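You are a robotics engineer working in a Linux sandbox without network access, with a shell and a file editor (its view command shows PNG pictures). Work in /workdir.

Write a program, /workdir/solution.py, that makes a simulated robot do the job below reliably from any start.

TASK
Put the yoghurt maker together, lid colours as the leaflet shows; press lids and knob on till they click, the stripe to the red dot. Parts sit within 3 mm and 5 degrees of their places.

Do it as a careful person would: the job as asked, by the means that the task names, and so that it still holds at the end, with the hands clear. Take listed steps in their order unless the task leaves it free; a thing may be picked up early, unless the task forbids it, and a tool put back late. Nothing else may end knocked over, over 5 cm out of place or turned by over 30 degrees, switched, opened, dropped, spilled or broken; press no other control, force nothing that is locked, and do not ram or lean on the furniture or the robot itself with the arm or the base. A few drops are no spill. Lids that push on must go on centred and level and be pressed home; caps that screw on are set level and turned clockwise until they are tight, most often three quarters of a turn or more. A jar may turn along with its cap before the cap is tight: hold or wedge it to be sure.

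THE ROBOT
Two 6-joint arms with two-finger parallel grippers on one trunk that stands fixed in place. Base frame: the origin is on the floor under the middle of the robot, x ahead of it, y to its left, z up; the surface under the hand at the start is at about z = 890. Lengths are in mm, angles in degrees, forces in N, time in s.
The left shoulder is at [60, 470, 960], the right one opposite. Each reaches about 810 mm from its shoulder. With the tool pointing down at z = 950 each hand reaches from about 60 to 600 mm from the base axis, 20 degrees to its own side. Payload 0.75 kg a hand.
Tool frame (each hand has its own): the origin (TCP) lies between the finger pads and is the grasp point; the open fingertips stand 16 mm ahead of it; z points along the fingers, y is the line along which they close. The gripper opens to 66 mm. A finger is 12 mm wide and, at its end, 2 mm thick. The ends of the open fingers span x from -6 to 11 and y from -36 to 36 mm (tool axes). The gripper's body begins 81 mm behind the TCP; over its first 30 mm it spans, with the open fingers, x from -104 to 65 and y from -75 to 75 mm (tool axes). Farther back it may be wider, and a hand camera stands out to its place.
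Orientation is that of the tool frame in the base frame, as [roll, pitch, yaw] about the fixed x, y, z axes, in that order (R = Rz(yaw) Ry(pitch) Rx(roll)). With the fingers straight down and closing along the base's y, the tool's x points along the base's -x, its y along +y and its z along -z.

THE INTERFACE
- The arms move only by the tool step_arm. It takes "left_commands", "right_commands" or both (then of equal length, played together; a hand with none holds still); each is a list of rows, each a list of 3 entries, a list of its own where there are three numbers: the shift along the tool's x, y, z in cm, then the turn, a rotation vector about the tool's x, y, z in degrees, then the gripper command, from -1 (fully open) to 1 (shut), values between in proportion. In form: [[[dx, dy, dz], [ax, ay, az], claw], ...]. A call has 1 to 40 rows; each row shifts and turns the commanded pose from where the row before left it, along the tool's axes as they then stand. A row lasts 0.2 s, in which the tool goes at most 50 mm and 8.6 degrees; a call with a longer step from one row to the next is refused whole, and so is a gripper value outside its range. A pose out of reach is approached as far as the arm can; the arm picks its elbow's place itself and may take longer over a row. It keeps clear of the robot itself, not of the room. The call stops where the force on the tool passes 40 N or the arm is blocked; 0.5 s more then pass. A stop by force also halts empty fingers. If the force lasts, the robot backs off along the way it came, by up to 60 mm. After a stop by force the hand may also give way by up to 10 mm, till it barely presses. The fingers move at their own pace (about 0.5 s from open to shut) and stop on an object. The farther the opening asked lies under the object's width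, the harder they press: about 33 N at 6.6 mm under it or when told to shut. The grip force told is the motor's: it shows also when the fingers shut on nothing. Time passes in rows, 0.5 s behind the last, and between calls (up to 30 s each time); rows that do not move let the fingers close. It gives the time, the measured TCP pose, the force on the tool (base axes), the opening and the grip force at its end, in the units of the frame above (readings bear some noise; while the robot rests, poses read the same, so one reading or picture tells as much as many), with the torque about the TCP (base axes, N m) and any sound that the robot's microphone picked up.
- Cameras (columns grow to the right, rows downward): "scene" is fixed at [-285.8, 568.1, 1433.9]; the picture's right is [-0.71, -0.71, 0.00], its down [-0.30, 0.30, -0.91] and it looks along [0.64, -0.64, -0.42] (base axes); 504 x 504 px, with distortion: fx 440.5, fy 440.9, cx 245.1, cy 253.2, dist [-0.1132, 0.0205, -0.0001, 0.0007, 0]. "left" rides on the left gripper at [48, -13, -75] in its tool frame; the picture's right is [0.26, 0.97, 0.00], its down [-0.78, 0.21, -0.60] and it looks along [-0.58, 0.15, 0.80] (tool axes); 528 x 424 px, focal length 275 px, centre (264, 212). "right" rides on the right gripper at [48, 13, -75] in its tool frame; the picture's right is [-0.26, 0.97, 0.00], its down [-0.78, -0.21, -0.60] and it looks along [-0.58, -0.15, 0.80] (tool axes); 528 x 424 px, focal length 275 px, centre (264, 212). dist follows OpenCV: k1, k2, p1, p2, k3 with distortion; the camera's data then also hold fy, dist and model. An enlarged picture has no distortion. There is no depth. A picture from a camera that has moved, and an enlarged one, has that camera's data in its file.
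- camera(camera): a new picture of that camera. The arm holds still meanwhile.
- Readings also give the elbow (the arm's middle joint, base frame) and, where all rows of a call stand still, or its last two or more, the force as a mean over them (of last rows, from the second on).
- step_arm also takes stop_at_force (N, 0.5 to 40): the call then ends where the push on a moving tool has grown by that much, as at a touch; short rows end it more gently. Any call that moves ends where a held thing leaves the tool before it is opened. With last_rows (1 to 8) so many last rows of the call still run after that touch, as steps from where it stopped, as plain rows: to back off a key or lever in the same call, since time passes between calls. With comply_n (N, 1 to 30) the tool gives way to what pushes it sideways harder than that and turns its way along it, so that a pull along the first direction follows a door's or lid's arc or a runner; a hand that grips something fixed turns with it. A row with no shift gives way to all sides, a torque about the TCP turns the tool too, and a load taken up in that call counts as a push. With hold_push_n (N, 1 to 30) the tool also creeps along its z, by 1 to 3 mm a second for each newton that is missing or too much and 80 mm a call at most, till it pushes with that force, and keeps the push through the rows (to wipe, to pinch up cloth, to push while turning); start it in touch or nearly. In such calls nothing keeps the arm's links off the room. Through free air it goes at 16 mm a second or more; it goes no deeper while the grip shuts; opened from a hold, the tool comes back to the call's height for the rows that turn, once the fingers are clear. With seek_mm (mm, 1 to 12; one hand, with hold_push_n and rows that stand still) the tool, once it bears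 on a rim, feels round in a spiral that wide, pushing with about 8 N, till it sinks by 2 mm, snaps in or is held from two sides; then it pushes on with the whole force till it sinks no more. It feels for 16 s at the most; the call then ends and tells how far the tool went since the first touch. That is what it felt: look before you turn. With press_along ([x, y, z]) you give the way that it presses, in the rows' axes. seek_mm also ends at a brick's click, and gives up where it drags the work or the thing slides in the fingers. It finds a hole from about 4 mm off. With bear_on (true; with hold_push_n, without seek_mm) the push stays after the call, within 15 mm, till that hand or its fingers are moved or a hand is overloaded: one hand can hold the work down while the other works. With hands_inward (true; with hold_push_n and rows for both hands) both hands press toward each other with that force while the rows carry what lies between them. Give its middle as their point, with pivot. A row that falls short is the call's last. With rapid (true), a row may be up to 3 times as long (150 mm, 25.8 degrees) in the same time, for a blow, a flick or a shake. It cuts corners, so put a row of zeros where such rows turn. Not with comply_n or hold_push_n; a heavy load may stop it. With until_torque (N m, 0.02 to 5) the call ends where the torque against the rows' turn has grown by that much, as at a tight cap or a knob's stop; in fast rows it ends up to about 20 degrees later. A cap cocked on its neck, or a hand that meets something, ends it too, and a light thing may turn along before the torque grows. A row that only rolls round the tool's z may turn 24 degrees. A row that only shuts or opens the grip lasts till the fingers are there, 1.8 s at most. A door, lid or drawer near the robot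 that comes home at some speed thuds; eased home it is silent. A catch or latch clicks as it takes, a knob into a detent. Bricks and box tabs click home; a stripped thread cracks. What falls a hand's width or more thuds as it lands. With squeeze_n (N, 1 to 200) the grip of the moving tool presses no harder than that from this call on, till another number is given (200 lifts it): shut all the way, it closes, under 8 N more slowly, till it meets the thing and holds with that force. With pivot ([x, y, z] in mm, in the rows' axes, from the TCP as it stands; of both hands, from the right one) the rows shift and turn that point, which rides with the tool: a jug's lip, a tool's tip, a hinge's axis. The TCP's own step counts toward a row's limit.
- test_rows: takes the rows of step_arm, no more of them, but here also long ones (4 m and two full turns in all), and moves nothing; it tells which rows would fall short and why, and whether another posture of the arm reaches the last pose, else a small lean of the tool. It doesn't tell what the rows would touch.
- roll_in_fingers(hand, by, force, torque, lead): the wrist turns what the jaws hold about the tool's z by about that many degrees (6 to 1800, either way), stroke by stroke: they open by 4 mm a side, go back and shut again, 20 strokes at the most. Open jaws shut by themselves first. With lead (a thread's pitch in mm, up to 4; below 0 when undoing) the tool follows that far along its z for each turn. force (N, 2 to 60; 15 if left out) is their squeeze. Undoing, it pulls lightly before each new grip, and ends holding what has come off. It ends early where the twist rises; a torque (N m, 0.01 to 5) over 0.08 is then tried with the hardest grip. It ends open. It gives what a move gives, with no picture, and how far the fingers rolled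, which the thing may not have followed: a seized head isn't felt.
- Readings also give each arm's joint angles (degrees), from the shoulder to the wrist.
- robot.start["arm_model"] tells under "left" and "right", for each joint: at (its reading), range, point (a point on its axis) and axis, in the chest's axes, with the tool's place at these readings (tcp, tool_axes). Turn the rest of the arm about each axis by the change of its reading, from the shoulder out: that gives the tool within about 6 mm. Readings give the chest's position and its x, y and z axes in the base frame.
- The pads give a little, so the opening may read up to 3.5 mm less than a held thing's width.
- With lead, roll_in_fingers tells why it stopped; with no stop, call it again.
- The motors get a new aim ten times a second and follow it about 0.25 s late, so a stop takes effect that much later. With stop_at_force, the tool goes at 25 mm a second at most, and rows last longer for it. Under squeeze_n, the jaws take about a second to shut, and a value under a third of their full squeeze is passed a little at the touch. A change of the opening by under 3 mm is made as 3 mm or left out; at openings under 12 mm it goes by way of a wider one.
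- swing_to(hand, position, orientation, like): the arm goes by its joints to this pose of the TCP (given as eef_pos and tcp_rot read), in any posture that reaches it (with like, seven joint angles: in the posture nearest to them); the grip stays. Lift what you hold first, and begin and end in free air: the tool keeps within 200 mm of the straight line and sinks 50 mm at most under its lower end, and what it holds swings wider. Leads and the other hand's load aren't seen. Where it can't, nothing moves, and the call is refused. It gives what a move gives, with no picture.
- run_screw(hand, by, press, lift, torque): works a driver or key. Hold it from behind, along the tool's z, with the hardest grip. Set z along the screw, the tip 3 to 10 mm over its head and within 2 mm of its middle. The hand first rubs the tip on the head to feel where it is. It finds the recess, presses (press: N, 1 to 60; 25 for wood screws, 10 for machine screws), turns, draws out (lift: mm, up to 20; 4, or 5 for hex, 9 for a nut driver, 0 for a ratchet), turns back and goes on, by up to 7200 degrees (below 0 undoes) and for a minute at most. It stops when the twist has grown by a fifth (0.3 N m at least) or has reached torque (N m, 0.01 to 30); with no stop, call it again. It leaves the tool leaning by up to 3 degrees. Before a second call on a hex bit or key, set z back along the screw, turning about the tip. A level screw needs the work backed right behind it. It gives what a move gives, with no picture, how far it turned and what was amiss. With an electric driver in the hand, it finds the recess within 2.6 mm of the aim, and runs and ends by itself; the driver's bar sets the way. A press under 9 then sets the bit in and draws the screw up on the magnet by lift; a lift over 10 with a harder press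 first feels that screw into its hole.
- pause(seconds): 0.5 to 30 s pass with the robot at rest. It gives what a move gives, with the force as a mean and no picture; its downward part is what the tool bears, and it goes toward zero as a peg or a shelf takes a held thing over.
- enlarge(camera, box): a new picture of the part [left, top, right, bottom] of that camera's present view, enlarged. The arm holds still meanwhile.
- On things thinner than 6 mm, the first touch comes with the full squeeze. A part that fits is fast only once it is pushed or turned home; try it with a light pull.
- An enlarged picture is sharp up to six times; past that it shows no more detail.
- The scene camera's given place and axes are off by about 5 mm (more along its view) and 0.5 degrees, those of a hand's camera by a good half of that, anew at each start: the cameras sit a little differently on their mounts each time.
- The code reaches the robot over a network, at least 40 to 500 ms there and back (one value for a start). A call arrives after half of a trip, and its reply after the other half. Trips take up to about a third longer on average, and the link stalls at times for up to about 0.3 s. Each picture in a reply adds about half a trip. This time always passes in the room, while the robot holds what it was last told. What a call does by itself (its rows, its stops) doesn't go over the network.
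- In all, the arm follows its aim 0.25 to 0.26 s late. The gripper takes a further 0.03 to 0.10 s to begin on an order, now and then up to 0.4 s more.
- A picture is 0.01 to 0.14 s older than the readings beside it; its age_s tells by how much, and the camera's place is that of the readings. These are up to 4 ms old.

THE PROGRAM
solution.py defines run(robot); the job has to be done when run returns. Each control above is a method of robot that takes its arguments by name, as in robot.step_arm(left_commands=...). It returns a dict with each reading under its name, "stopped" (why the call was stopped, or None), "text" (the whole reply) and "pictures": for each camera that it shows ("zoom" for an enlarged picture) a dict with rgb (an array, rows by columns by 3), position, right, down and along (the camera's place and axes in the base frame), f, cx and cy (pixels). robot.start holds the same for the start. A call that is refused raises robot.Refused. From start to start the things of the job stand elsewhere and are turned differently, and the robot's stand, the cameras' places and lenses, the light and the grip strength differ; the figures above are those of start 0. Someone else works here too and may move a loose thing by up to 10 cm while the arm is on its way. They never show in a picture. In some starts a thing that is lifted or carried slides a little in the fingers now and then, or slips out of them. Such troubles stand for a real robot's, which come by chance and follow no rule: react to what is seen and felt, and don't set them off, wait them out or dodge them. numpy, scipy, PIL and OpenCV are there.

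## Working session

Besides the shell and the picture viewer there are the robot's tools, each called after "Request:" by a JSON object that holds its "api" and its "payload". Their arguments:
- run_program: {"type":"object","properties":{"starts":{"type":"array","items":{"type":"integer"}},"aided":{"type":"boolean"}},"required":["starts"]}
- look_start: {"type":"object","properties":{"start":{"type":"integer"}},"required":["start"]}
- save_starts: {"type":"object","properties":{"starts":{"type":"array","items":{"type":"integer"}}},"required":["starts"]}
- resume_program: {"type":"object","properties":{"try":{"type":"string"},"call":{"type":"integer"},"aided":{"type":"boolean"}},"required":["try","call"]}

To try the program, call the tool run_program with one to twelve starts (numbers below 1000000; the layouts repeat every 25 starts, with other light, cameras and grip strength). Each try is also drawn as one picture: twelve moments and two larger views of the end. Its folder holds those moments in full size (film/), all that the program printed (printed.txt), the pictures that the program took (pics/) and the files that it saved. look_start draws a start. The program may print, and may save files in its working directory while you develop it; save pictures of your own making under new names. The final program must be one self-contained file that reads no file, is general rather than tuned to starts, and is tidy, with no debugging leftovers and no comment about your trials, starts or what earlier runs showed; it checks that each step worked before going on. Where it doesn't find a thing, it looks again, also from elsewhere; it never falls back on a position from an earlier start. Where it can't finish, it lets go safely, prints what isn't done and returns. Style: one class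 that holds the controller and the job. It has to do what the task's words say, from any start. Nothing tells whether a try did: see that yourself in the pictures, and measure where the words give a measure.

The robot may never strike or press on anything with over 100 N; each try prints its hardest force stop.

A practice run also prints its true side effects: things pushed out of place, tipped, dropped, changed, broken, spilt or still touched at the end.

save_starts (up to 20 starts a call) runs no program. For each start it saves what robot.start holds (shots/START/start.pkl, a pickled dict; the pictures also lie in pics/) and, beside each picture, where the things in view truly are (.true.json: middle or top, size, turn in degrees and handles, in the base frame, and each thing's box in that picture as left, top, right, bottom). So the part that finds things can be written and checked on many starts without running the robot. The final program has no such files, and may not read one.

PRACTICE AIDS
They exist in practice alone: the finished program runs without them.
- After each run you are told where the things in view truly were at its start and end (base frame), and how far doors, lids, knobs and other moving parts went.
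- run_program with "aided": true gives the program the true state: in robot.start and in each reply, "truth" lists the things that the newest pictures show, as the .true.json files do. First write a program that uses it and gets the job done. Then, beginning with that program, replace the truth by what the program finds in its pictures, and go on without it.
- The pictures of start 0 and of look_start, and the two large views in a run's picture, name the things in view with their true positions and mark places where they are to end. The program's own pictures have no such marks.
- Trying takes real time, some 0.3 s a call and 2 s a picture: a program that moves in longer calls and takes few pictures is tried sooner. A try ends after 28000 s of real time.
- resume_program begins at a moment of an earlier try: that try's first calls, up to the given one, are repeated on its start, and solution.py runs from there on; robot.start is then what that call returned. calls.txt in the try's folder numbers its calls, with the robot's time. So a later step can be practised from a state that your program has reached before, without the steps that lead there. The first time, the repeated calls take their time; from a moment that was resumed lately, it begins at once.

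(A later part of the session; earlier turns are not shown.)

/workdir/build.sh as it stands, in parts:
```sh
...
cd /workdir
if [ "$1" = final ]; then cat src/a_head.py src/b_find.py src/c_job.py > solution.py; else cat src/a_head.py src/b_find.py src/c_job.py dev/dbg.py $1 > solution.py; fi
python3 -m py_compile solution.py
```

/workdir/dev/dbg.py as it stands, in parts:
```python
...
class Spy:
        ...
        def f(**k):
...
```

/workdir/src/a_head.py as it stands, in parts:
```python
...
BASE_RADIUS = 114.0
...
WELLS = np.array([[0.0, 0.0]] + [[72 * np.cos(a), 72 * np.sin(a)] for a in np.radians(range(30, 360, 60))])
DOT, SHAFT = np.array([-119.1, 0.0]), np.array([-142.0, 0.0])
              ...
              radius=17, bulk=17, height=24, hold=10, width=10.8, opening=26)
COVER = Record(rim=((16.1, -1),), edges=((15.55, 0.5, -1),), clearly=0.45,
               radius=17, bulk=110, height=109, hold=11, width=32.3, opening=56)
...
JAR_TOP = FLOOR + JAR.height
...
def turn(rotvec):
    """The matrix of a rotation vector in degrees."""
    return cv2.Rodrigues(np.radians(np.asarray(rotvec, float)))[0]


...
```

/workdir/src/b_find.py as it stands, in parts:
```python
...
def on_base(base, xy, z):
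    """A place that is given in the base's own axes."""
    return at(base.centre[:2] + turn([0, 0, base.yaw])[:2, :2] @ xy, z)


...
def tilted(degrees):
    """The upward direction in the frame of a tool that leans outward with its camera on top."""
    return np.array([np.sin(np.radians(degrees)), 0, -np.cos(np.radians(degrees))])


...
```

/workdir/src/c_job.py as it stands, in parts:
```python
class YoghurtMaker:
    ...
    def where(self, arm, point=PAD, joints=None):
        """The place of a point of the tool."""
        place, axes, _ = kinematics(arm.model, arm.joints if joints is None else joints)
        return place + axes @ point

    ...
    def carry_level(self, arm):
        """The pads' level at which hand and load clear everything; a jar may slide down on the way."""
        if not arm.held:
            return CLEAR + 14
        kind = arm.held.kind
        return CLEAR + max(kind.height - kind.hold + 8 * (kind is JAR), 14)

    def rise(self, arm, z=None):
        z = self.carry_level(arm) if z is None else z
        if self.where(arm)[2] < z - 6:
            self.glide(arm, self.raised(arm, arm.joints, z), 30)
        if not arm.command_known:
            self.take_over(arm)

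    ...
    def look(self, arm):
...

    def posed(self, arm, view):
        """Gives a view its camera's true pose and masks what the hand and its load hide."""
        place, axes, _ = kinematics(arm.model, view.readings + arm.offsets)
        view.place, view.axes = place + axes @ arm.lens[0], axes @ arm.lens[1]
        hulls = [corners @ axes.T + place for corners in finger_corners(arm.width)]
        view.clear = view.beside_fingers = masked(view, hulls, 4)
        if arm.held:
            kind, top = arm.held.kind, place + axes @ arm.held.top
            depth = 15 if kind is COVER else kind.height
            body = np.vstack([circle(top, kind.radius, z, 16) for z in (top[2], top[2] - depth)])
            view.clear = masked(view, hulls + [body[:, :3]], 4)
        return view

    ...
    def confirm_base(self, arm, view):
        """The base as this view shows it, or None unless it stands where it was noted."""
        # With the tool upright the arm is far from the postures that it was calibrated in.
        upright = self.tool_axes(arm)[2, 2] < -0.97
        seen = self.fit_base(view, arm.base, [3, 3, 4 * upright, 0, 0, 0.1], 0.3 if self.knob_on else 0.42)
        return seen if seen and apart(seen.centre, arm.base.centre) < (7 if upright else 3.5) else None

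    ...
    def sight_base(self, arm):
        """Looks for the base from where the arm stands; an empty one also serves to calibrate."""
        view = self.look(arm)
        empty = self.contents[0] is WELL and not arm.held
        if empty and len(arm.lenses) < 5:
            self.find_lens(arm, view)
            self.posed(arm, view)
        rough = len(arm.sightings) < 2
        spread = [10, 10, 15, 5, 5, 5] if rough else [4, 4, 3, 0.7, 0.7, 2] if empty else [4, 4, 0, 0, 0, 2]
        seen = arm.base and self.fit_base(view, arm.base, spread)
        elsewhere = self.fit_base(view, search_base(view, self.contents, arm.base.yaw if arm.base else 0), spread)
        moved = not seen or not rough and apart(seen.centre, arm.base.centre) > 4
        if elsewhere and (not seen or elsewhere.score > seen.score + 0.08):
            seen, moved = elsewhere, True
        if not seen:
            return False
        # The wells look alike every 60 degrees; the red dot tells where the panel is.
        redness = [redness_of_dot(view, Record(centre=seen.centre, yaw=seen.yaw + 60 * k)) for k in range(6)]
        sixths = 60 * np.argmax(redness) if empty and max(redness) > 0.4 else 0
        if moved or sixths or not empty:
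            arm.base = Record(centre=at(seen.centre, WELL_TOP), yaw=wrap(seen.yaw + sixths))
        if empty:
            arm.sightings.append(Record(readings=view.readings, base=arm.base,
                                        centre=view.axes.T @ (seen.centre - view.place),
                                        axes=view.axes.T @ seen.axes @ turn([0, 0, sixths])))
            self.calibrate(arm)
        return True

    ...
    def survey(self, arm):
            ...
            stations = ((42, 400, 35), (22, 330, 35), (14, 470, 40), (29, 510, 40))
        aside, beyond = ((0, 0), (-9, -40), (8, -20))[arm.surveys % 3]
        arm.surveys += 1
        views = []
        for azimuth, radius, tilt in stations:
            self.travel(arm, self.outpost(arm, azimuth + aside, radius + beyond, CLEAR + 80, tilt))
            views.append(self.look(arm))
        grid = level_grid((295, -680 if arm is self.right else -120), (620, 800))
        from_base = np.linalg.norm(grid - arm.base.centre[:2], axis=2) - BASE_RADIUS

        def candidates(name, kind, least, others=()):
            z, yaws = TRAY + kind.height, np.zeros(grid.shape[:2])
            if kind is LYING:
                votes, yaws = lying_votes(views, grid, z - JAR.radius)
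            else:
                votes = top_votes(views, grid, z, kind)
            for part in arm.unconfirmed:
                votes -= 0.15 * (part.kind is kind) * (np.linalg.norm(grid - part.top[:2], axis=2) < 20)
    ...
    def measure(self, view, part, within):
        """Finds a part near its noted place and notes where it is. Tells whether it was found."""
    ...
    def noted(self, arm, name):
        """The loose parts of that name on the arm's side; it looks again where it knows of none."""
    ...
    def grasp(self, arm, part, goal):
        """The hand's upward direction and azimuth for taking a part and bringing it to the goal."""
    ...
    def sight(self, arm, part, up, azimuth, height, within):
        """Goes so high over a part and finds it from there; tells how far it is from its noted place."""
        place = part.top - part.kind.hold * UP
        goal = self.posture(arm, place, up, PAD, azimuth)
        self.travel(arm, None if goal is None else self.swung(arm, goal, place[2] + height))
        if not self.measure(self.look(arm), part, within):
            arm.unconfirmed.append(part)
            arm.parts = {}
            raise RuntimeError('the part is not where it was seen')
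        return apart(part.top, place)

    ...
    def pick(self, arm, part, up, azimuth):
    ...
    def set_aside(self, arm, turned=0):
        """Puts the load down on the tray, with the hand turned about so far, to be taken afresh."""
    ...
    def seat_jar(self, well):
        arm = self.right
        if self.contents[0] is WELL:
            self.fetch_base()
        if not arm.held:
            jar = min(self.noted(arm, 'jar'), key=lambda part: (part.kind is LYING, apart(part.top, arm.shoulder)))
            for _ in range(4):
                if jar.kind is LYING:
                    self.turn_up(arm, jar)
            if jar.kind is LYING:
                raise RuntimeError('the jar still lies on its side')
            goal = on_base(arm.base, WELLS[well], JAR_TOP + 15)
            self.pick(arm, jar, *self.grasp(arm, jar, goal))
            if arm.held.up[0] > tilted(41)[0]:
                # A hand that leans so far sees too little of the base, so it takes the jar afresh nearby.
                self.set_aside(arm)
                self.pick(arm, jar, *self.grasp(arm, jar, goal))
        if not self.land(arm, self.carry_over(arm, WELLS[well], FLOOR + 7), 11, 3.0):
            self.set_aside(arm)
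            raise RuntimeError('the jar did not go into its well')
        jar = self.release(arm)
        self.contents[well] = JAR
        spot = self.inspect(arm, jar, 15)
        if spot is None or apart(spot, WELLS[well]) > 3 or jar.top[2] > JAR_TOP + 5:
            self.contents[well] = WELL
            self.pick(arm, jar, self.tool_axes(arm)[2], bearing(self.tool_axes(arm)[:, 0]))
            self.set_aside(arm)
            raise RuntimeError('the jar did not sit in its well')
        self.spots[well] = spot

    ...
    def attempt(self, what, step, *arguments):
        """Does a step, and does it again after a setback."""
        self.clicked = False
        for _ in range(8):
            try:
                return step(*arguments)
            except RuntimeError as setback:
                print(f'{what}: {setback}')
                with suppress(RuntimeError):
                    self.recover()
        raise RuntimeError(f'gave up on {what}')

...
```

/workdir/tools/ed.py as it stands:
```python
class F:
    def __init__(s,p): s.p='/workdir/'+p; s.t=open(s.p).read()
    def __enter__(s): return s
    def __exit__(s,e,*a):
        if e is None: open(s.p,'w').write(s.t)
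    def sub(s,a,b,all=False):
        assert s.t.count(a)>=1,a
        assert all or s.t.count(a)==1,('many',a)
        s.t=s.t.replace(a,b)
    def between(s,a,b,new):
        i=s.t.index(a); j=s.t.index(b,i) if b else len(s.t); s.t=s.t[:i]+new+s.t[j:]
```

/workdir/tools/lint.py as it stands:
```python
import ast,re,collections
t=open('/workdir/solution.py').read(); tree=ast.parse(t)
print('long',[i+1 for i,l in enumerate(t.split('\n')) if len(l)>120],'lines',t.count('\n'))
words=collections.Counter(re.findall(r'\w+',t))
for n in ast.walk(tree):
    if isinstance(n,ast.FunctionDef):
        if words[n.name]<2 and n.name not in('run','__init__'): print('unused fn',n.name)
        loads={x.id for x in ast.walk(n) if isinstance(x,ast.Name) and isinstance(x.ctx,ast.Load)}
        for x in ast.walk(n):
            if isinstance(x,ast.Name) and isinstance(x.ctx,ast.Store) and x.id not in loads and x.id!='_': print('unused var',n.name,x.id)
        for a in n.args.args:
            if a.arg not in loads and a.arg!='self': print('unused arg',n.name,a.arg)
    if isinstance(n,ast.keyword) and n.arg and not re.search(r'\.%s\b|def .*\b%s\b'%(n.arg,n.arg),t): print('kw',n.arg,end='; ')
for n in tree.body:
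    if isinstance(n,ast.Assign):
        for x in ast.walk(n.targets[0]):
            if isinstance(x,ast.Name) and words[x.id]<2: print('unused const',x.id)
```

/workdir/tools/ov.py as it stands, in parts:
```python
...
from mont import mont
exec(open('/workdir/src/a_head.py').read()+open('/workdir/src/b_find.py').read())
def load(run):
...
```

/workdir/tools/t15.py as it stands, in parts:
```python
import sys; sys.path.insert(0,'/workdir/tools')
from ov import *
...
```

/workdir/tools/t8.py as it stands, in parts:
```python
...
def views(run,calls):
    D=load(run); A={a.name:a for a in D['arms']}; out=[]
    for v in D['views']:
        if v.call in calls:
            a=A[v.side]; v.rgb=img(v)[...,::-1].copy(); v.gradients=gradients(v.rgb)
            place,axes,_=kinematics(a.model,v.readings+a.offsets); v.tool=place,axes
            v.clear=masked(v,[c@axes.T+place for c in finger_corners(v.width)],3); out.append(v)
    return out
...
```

View /workdir/view/a.png

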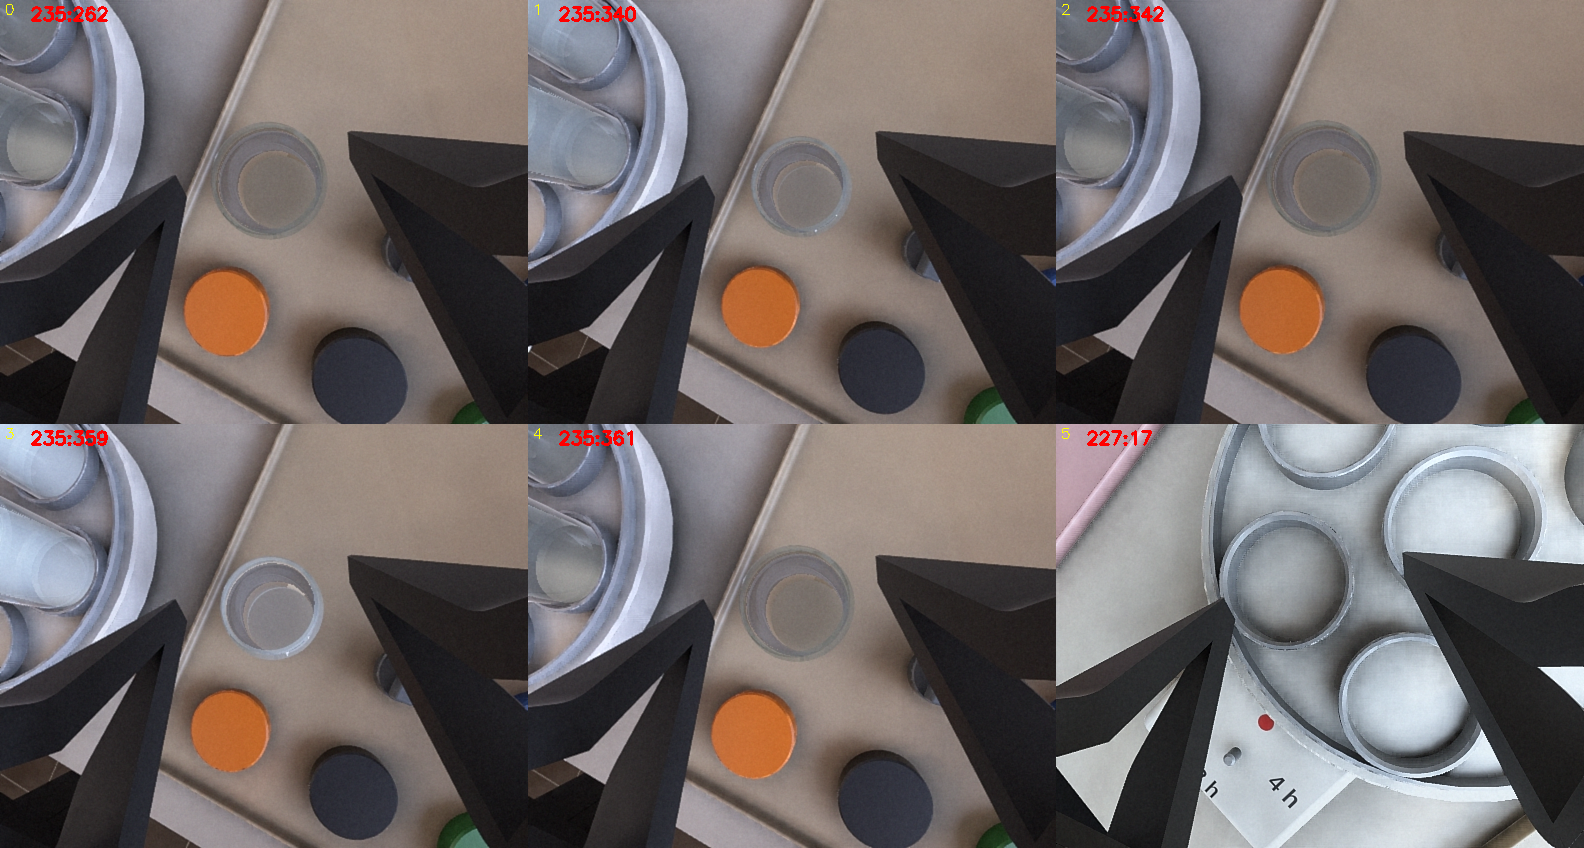

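```bash
cd /workdir && python3 - <<'E'
import sys; sys.path.insert(0,'/workdir/tools')
from ed import *
with F('src/a_head.py') as f:
    f.sub("edges=((15.55, 0.5, -1),), clearly=0.45","edges=((15.55, 0.5, -1),), clearly=0.36")
with F('src/c_job.py') as f:
    f.sub('''    def posed(self, arm, view):
''','''    def views(self, arm):
        """Views from where the arm stands, then from higher up, where shadow and glare fall elsewhere."""
        z = self.where(arm)[2]
        for higher in (0, 20, 45, 75):
            self.rise(arm, z + higher)
            yield self.look(arm)

    def posed(self, arm, view):
''')
    f.sub('''        if not self.measure(self.look(arm), part, within):
''','''        if not any(self.measure(view, part, within) for view in self.views(arm)):
''')
    f.sub('''        view = self.look(arm)
        seen = self.confirm_base(arm, view)
        if not seen or not self.measure(view, part, within):
            return None
        return (turn([0, 0, -seen.yaw]) @ (part.top - seen.centre))[:2]
''','''        for view in self.views(arm):
            seen = self.confirm_base(arm, view)
            if seen and self.measure(view, part, within):
                return (turn([0, 0, -seen.yaw]) @ (part.top - seen.centre))[:2]
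        return None
''')
    f.sub('''        from_base = np.linalg.norm(grid - arm.base.centre[:2], axis=2) - BASE_RADIUS
''','''        from_base = np.minimum(np.linalg.norm(grid - arm.base.centre[:2], axis=2) - BASE_RADIUS,
                               np.linalg.norm(grid - on_base(arm.base, SHAFT, 0)[:2], axis=2) - 35)
''')
E
grep -n -B12 -A14 "arm stopped" runs/036_start237/log.txt | cut -c1-330; sed -n 268,280p src/c_job.py
```

```text
138-[211 424]  land yoghurt jar True calls 6
139-[211 424]  release foot [ 457.75 -112.94  924.21]
140-[215 431]  base (array([461.89, -41.41, 936.  ]), -3.6, array([0., 0.])) 0.69 ('TRUE', array([458.93, -39.09]), -4.0)
141-[215 431]  measure yoghurt jar  True [ 457.13 -112.92  993.41] d [-1.53 -0.64  1.21] 0.79 0.79 0.79 0.78 TRUE ghurt jar [453.0, -111.0] yaw -72.0 tilt 0 z [926.0, 994.0]
142-[215 431]  spot [ -0.22 -71.67] 3.6352758287332807
143-[215 431] == jar 4
144-[218 439]  measure yoghurt jar  True [ 776.77 -389.57  953.88] d [ 7.77  2.43 -8.12] 0.51 0.56 0.60 0.61 TRUE ghurt jar [775.0, -388.0] yaw -16.0 tilt 0 z [890.0, 958.0]
145-[220 442]  measure yoghurt jar  True [ 776.52 -389.48  954.76] d [-0.25  0.09  0.88] 0.63 0.63 0.62 0.62 TRUE ghurt jar [775.0, -388.0] yaw -16.0 tilt 0 z [890.0, 958.0]
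146-[221 444]  hover [ 776.52 -389.48  930.76] calls 1 miss [0.34 0.86] h 38.6 tilt 42 
147-[223 449]  lower right none calls 2 above 1.0 miss [0.01 1.4 ] F [-6.3, -0.9, 2.1]
148-[224 451]  grip 47.9 moved [ 0.31  0.02 -0.19]
149-[225 453]   TEXT step_arm ['stops so far: 1, the hardest at 40 N', 'stopped in row 7 (right hand): the force on the tool passed its limit at 40 N (the readings are from after the stop); the commanded pose is now the measured one']
150:[225 453] !! SETBACK RuntimeError: the right arm stopped: stopped in row 7 (right hand): the force on the tool passed its limit at 40 N (the readings are from after the stop); the commanded pose is now the measured one
151-[226 456]   TEXT step_arm ['stops so far: 1, the hardest at 40 N']
152-[227 457]   TEXT swing_to ['stops so far: 1, the hardest at 40 N']
153-[228 463]   TEXT step_arm ['stops so far: 1, the hardest at 40 N']
154-[229 463]  load [16.75  1.54 -8.01] d [-0.95  1.54 -2.33] at [ 362.7  -117.38 1094.03] 0.37 0.50 0.48 0.48 0.47 0.47 0.45 0.45 0.25 0.35 0.22 0.33 TRUE ghurt jar [359.0, -113.0] yaw 28.0 tilt 0 z [1026.0, 1095.0]
155-[229 463]  base (array([461.94, -40.49, 936.  ]), -3.6, array([0., 0.])) 0.77 ('TRUE', array([458.93, -39.09]), -4.0)
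156-[230 466]   TEXT step_arm ['stops so far: 1, the hardest at 40 N']
157-[231 468]   TEXT step_arm ['stops so far: 1, the hardest at 40 N']
158-[232 470]   TEXT step_arm ['stops so far: 1, the hardest at 40 N']
159-[233 472]   TEXT step_arm ['stops so far: 1, the hardest at 40 N']
160-[233 472]  hover [397.43 -72.46 933.  ] calls 4 miss [ 0.46 -0.27] h 12.9 tilt 42 
161-[234 472]  load [16.46  1.04 -5.25] d [-0.29 -0.49  2.76] at [ 397.61  -71.35 1011.89] 0.53 0.51 0.54 0.54 0.54 0.53 0.51 0.50 0.40 0.46 0.19 0.36 TRUE ghurt jar [393.0, -69.0] yaw 28.0 tilt 1 z [947.0, 1016.0]
162-[235 474]   TEXT step_arm ['stops so far: 1, the hardest at 40 N']
163-[236 476]   TEXT step_arm ['stops so far: 1, the hardest at 40 N']
164-[236 476]  hover [397.43 -72.46 933.  ] calls 2 miss [-0.01  0.32] h 9.9 tilt 42 

    def find_lens(self, arm, view):
        """Finds from the open fingers' outline where the camera truly sits on the hand."""
        place, axes = arm.mount
        own = Record(**{**vars(view), 'place': place, 'axes': axes, 'clear': masked(view, [], 0)})
        fit = fit_outline(own, finger_outline(arm.width), place, [3, 3, 3, 0.3, 0.3, 0.3], reach=10)
        if fit.score > 0.6:
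            arm.lenses.append(np.r_[place - fit.turn.T @ fit.shift, turn_of(fit.turn.T)])
            lens = np.median(arm.lenses, 0)
            arm.lens = lens[:3], turn(lens[3:]) @ axes

    def fit_base(self, view, base, spread, least=0.45):
        """Fits the base to a view. Gives its place, yaw and axes, or None where it isn't there."""
```

```bash
cd /workdir && python3 - <<'E'
import sys; sys.path.insert(0,'/workdir/tools')
from ed import *
with F('src/c_job.py') as f:
    f.sub('''        if not arm.held:
            jar = min(self.noted(arm, 'jar'), key''','''        goal = on_base(arm.base, WELLS[well], JAR_TOP + 15)
        if not arm.held:
            jar = min(self.noted(arm, 'jar'), key''')
    f.sub('''            goal = on_base(arm.base, WELLS[well], JAR_TOP + 15)
            self.pick(arm, jar, *self.grasp(arm, jar, goal))
            if arm.held.up[0] > tilted(41)[0]:
                # A hand that leans so far sees too little of the base, so it takes the jar afresh nearby.
                self.set_aside(arm)
                self.pick(arm, jar, *self.grasp(arm, jar, goal))
''','''            self.pick(arm, jar, *self.grasp(arm, jar, goal))
        if arm.held.up[0] > tilted(41)[0]:
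            # A hand that leans so far sees too little of the base, so it takes the jar afresh nearby.
            jar = arm.held.part
            self.set_aside(arm)
            self.pick(arm, jar, *self.grasp(arm, jar, goal))
''')
    f.sub("        for _ in range(8):\n            try:","        for _ in range(10):\n            try:")
E
./build.sh final && python3 tools/lint.py; ./build.sh
```

```text
long [] lines 1507
kw endpoint; kw key; kw key; kw indexing; kw borderType; kw axis; kw keepdims; kw axis; kw connectivity; kw key; kw axis; kw keepdims; kw ksize; kw axis; kw hand; kw position; kw like; kw orientation; kw loss; kw f_scale; kw axis; kw key; kw key; kw key; kw key; kw key; kw key; kw axis; kw axis; kw axis; kw axis; kw axis; kw rcond; kw axis; kw axis; kw borderType; kw keepdims; kw axis; kw axis; kw axis; kw axis; kw box; 
```

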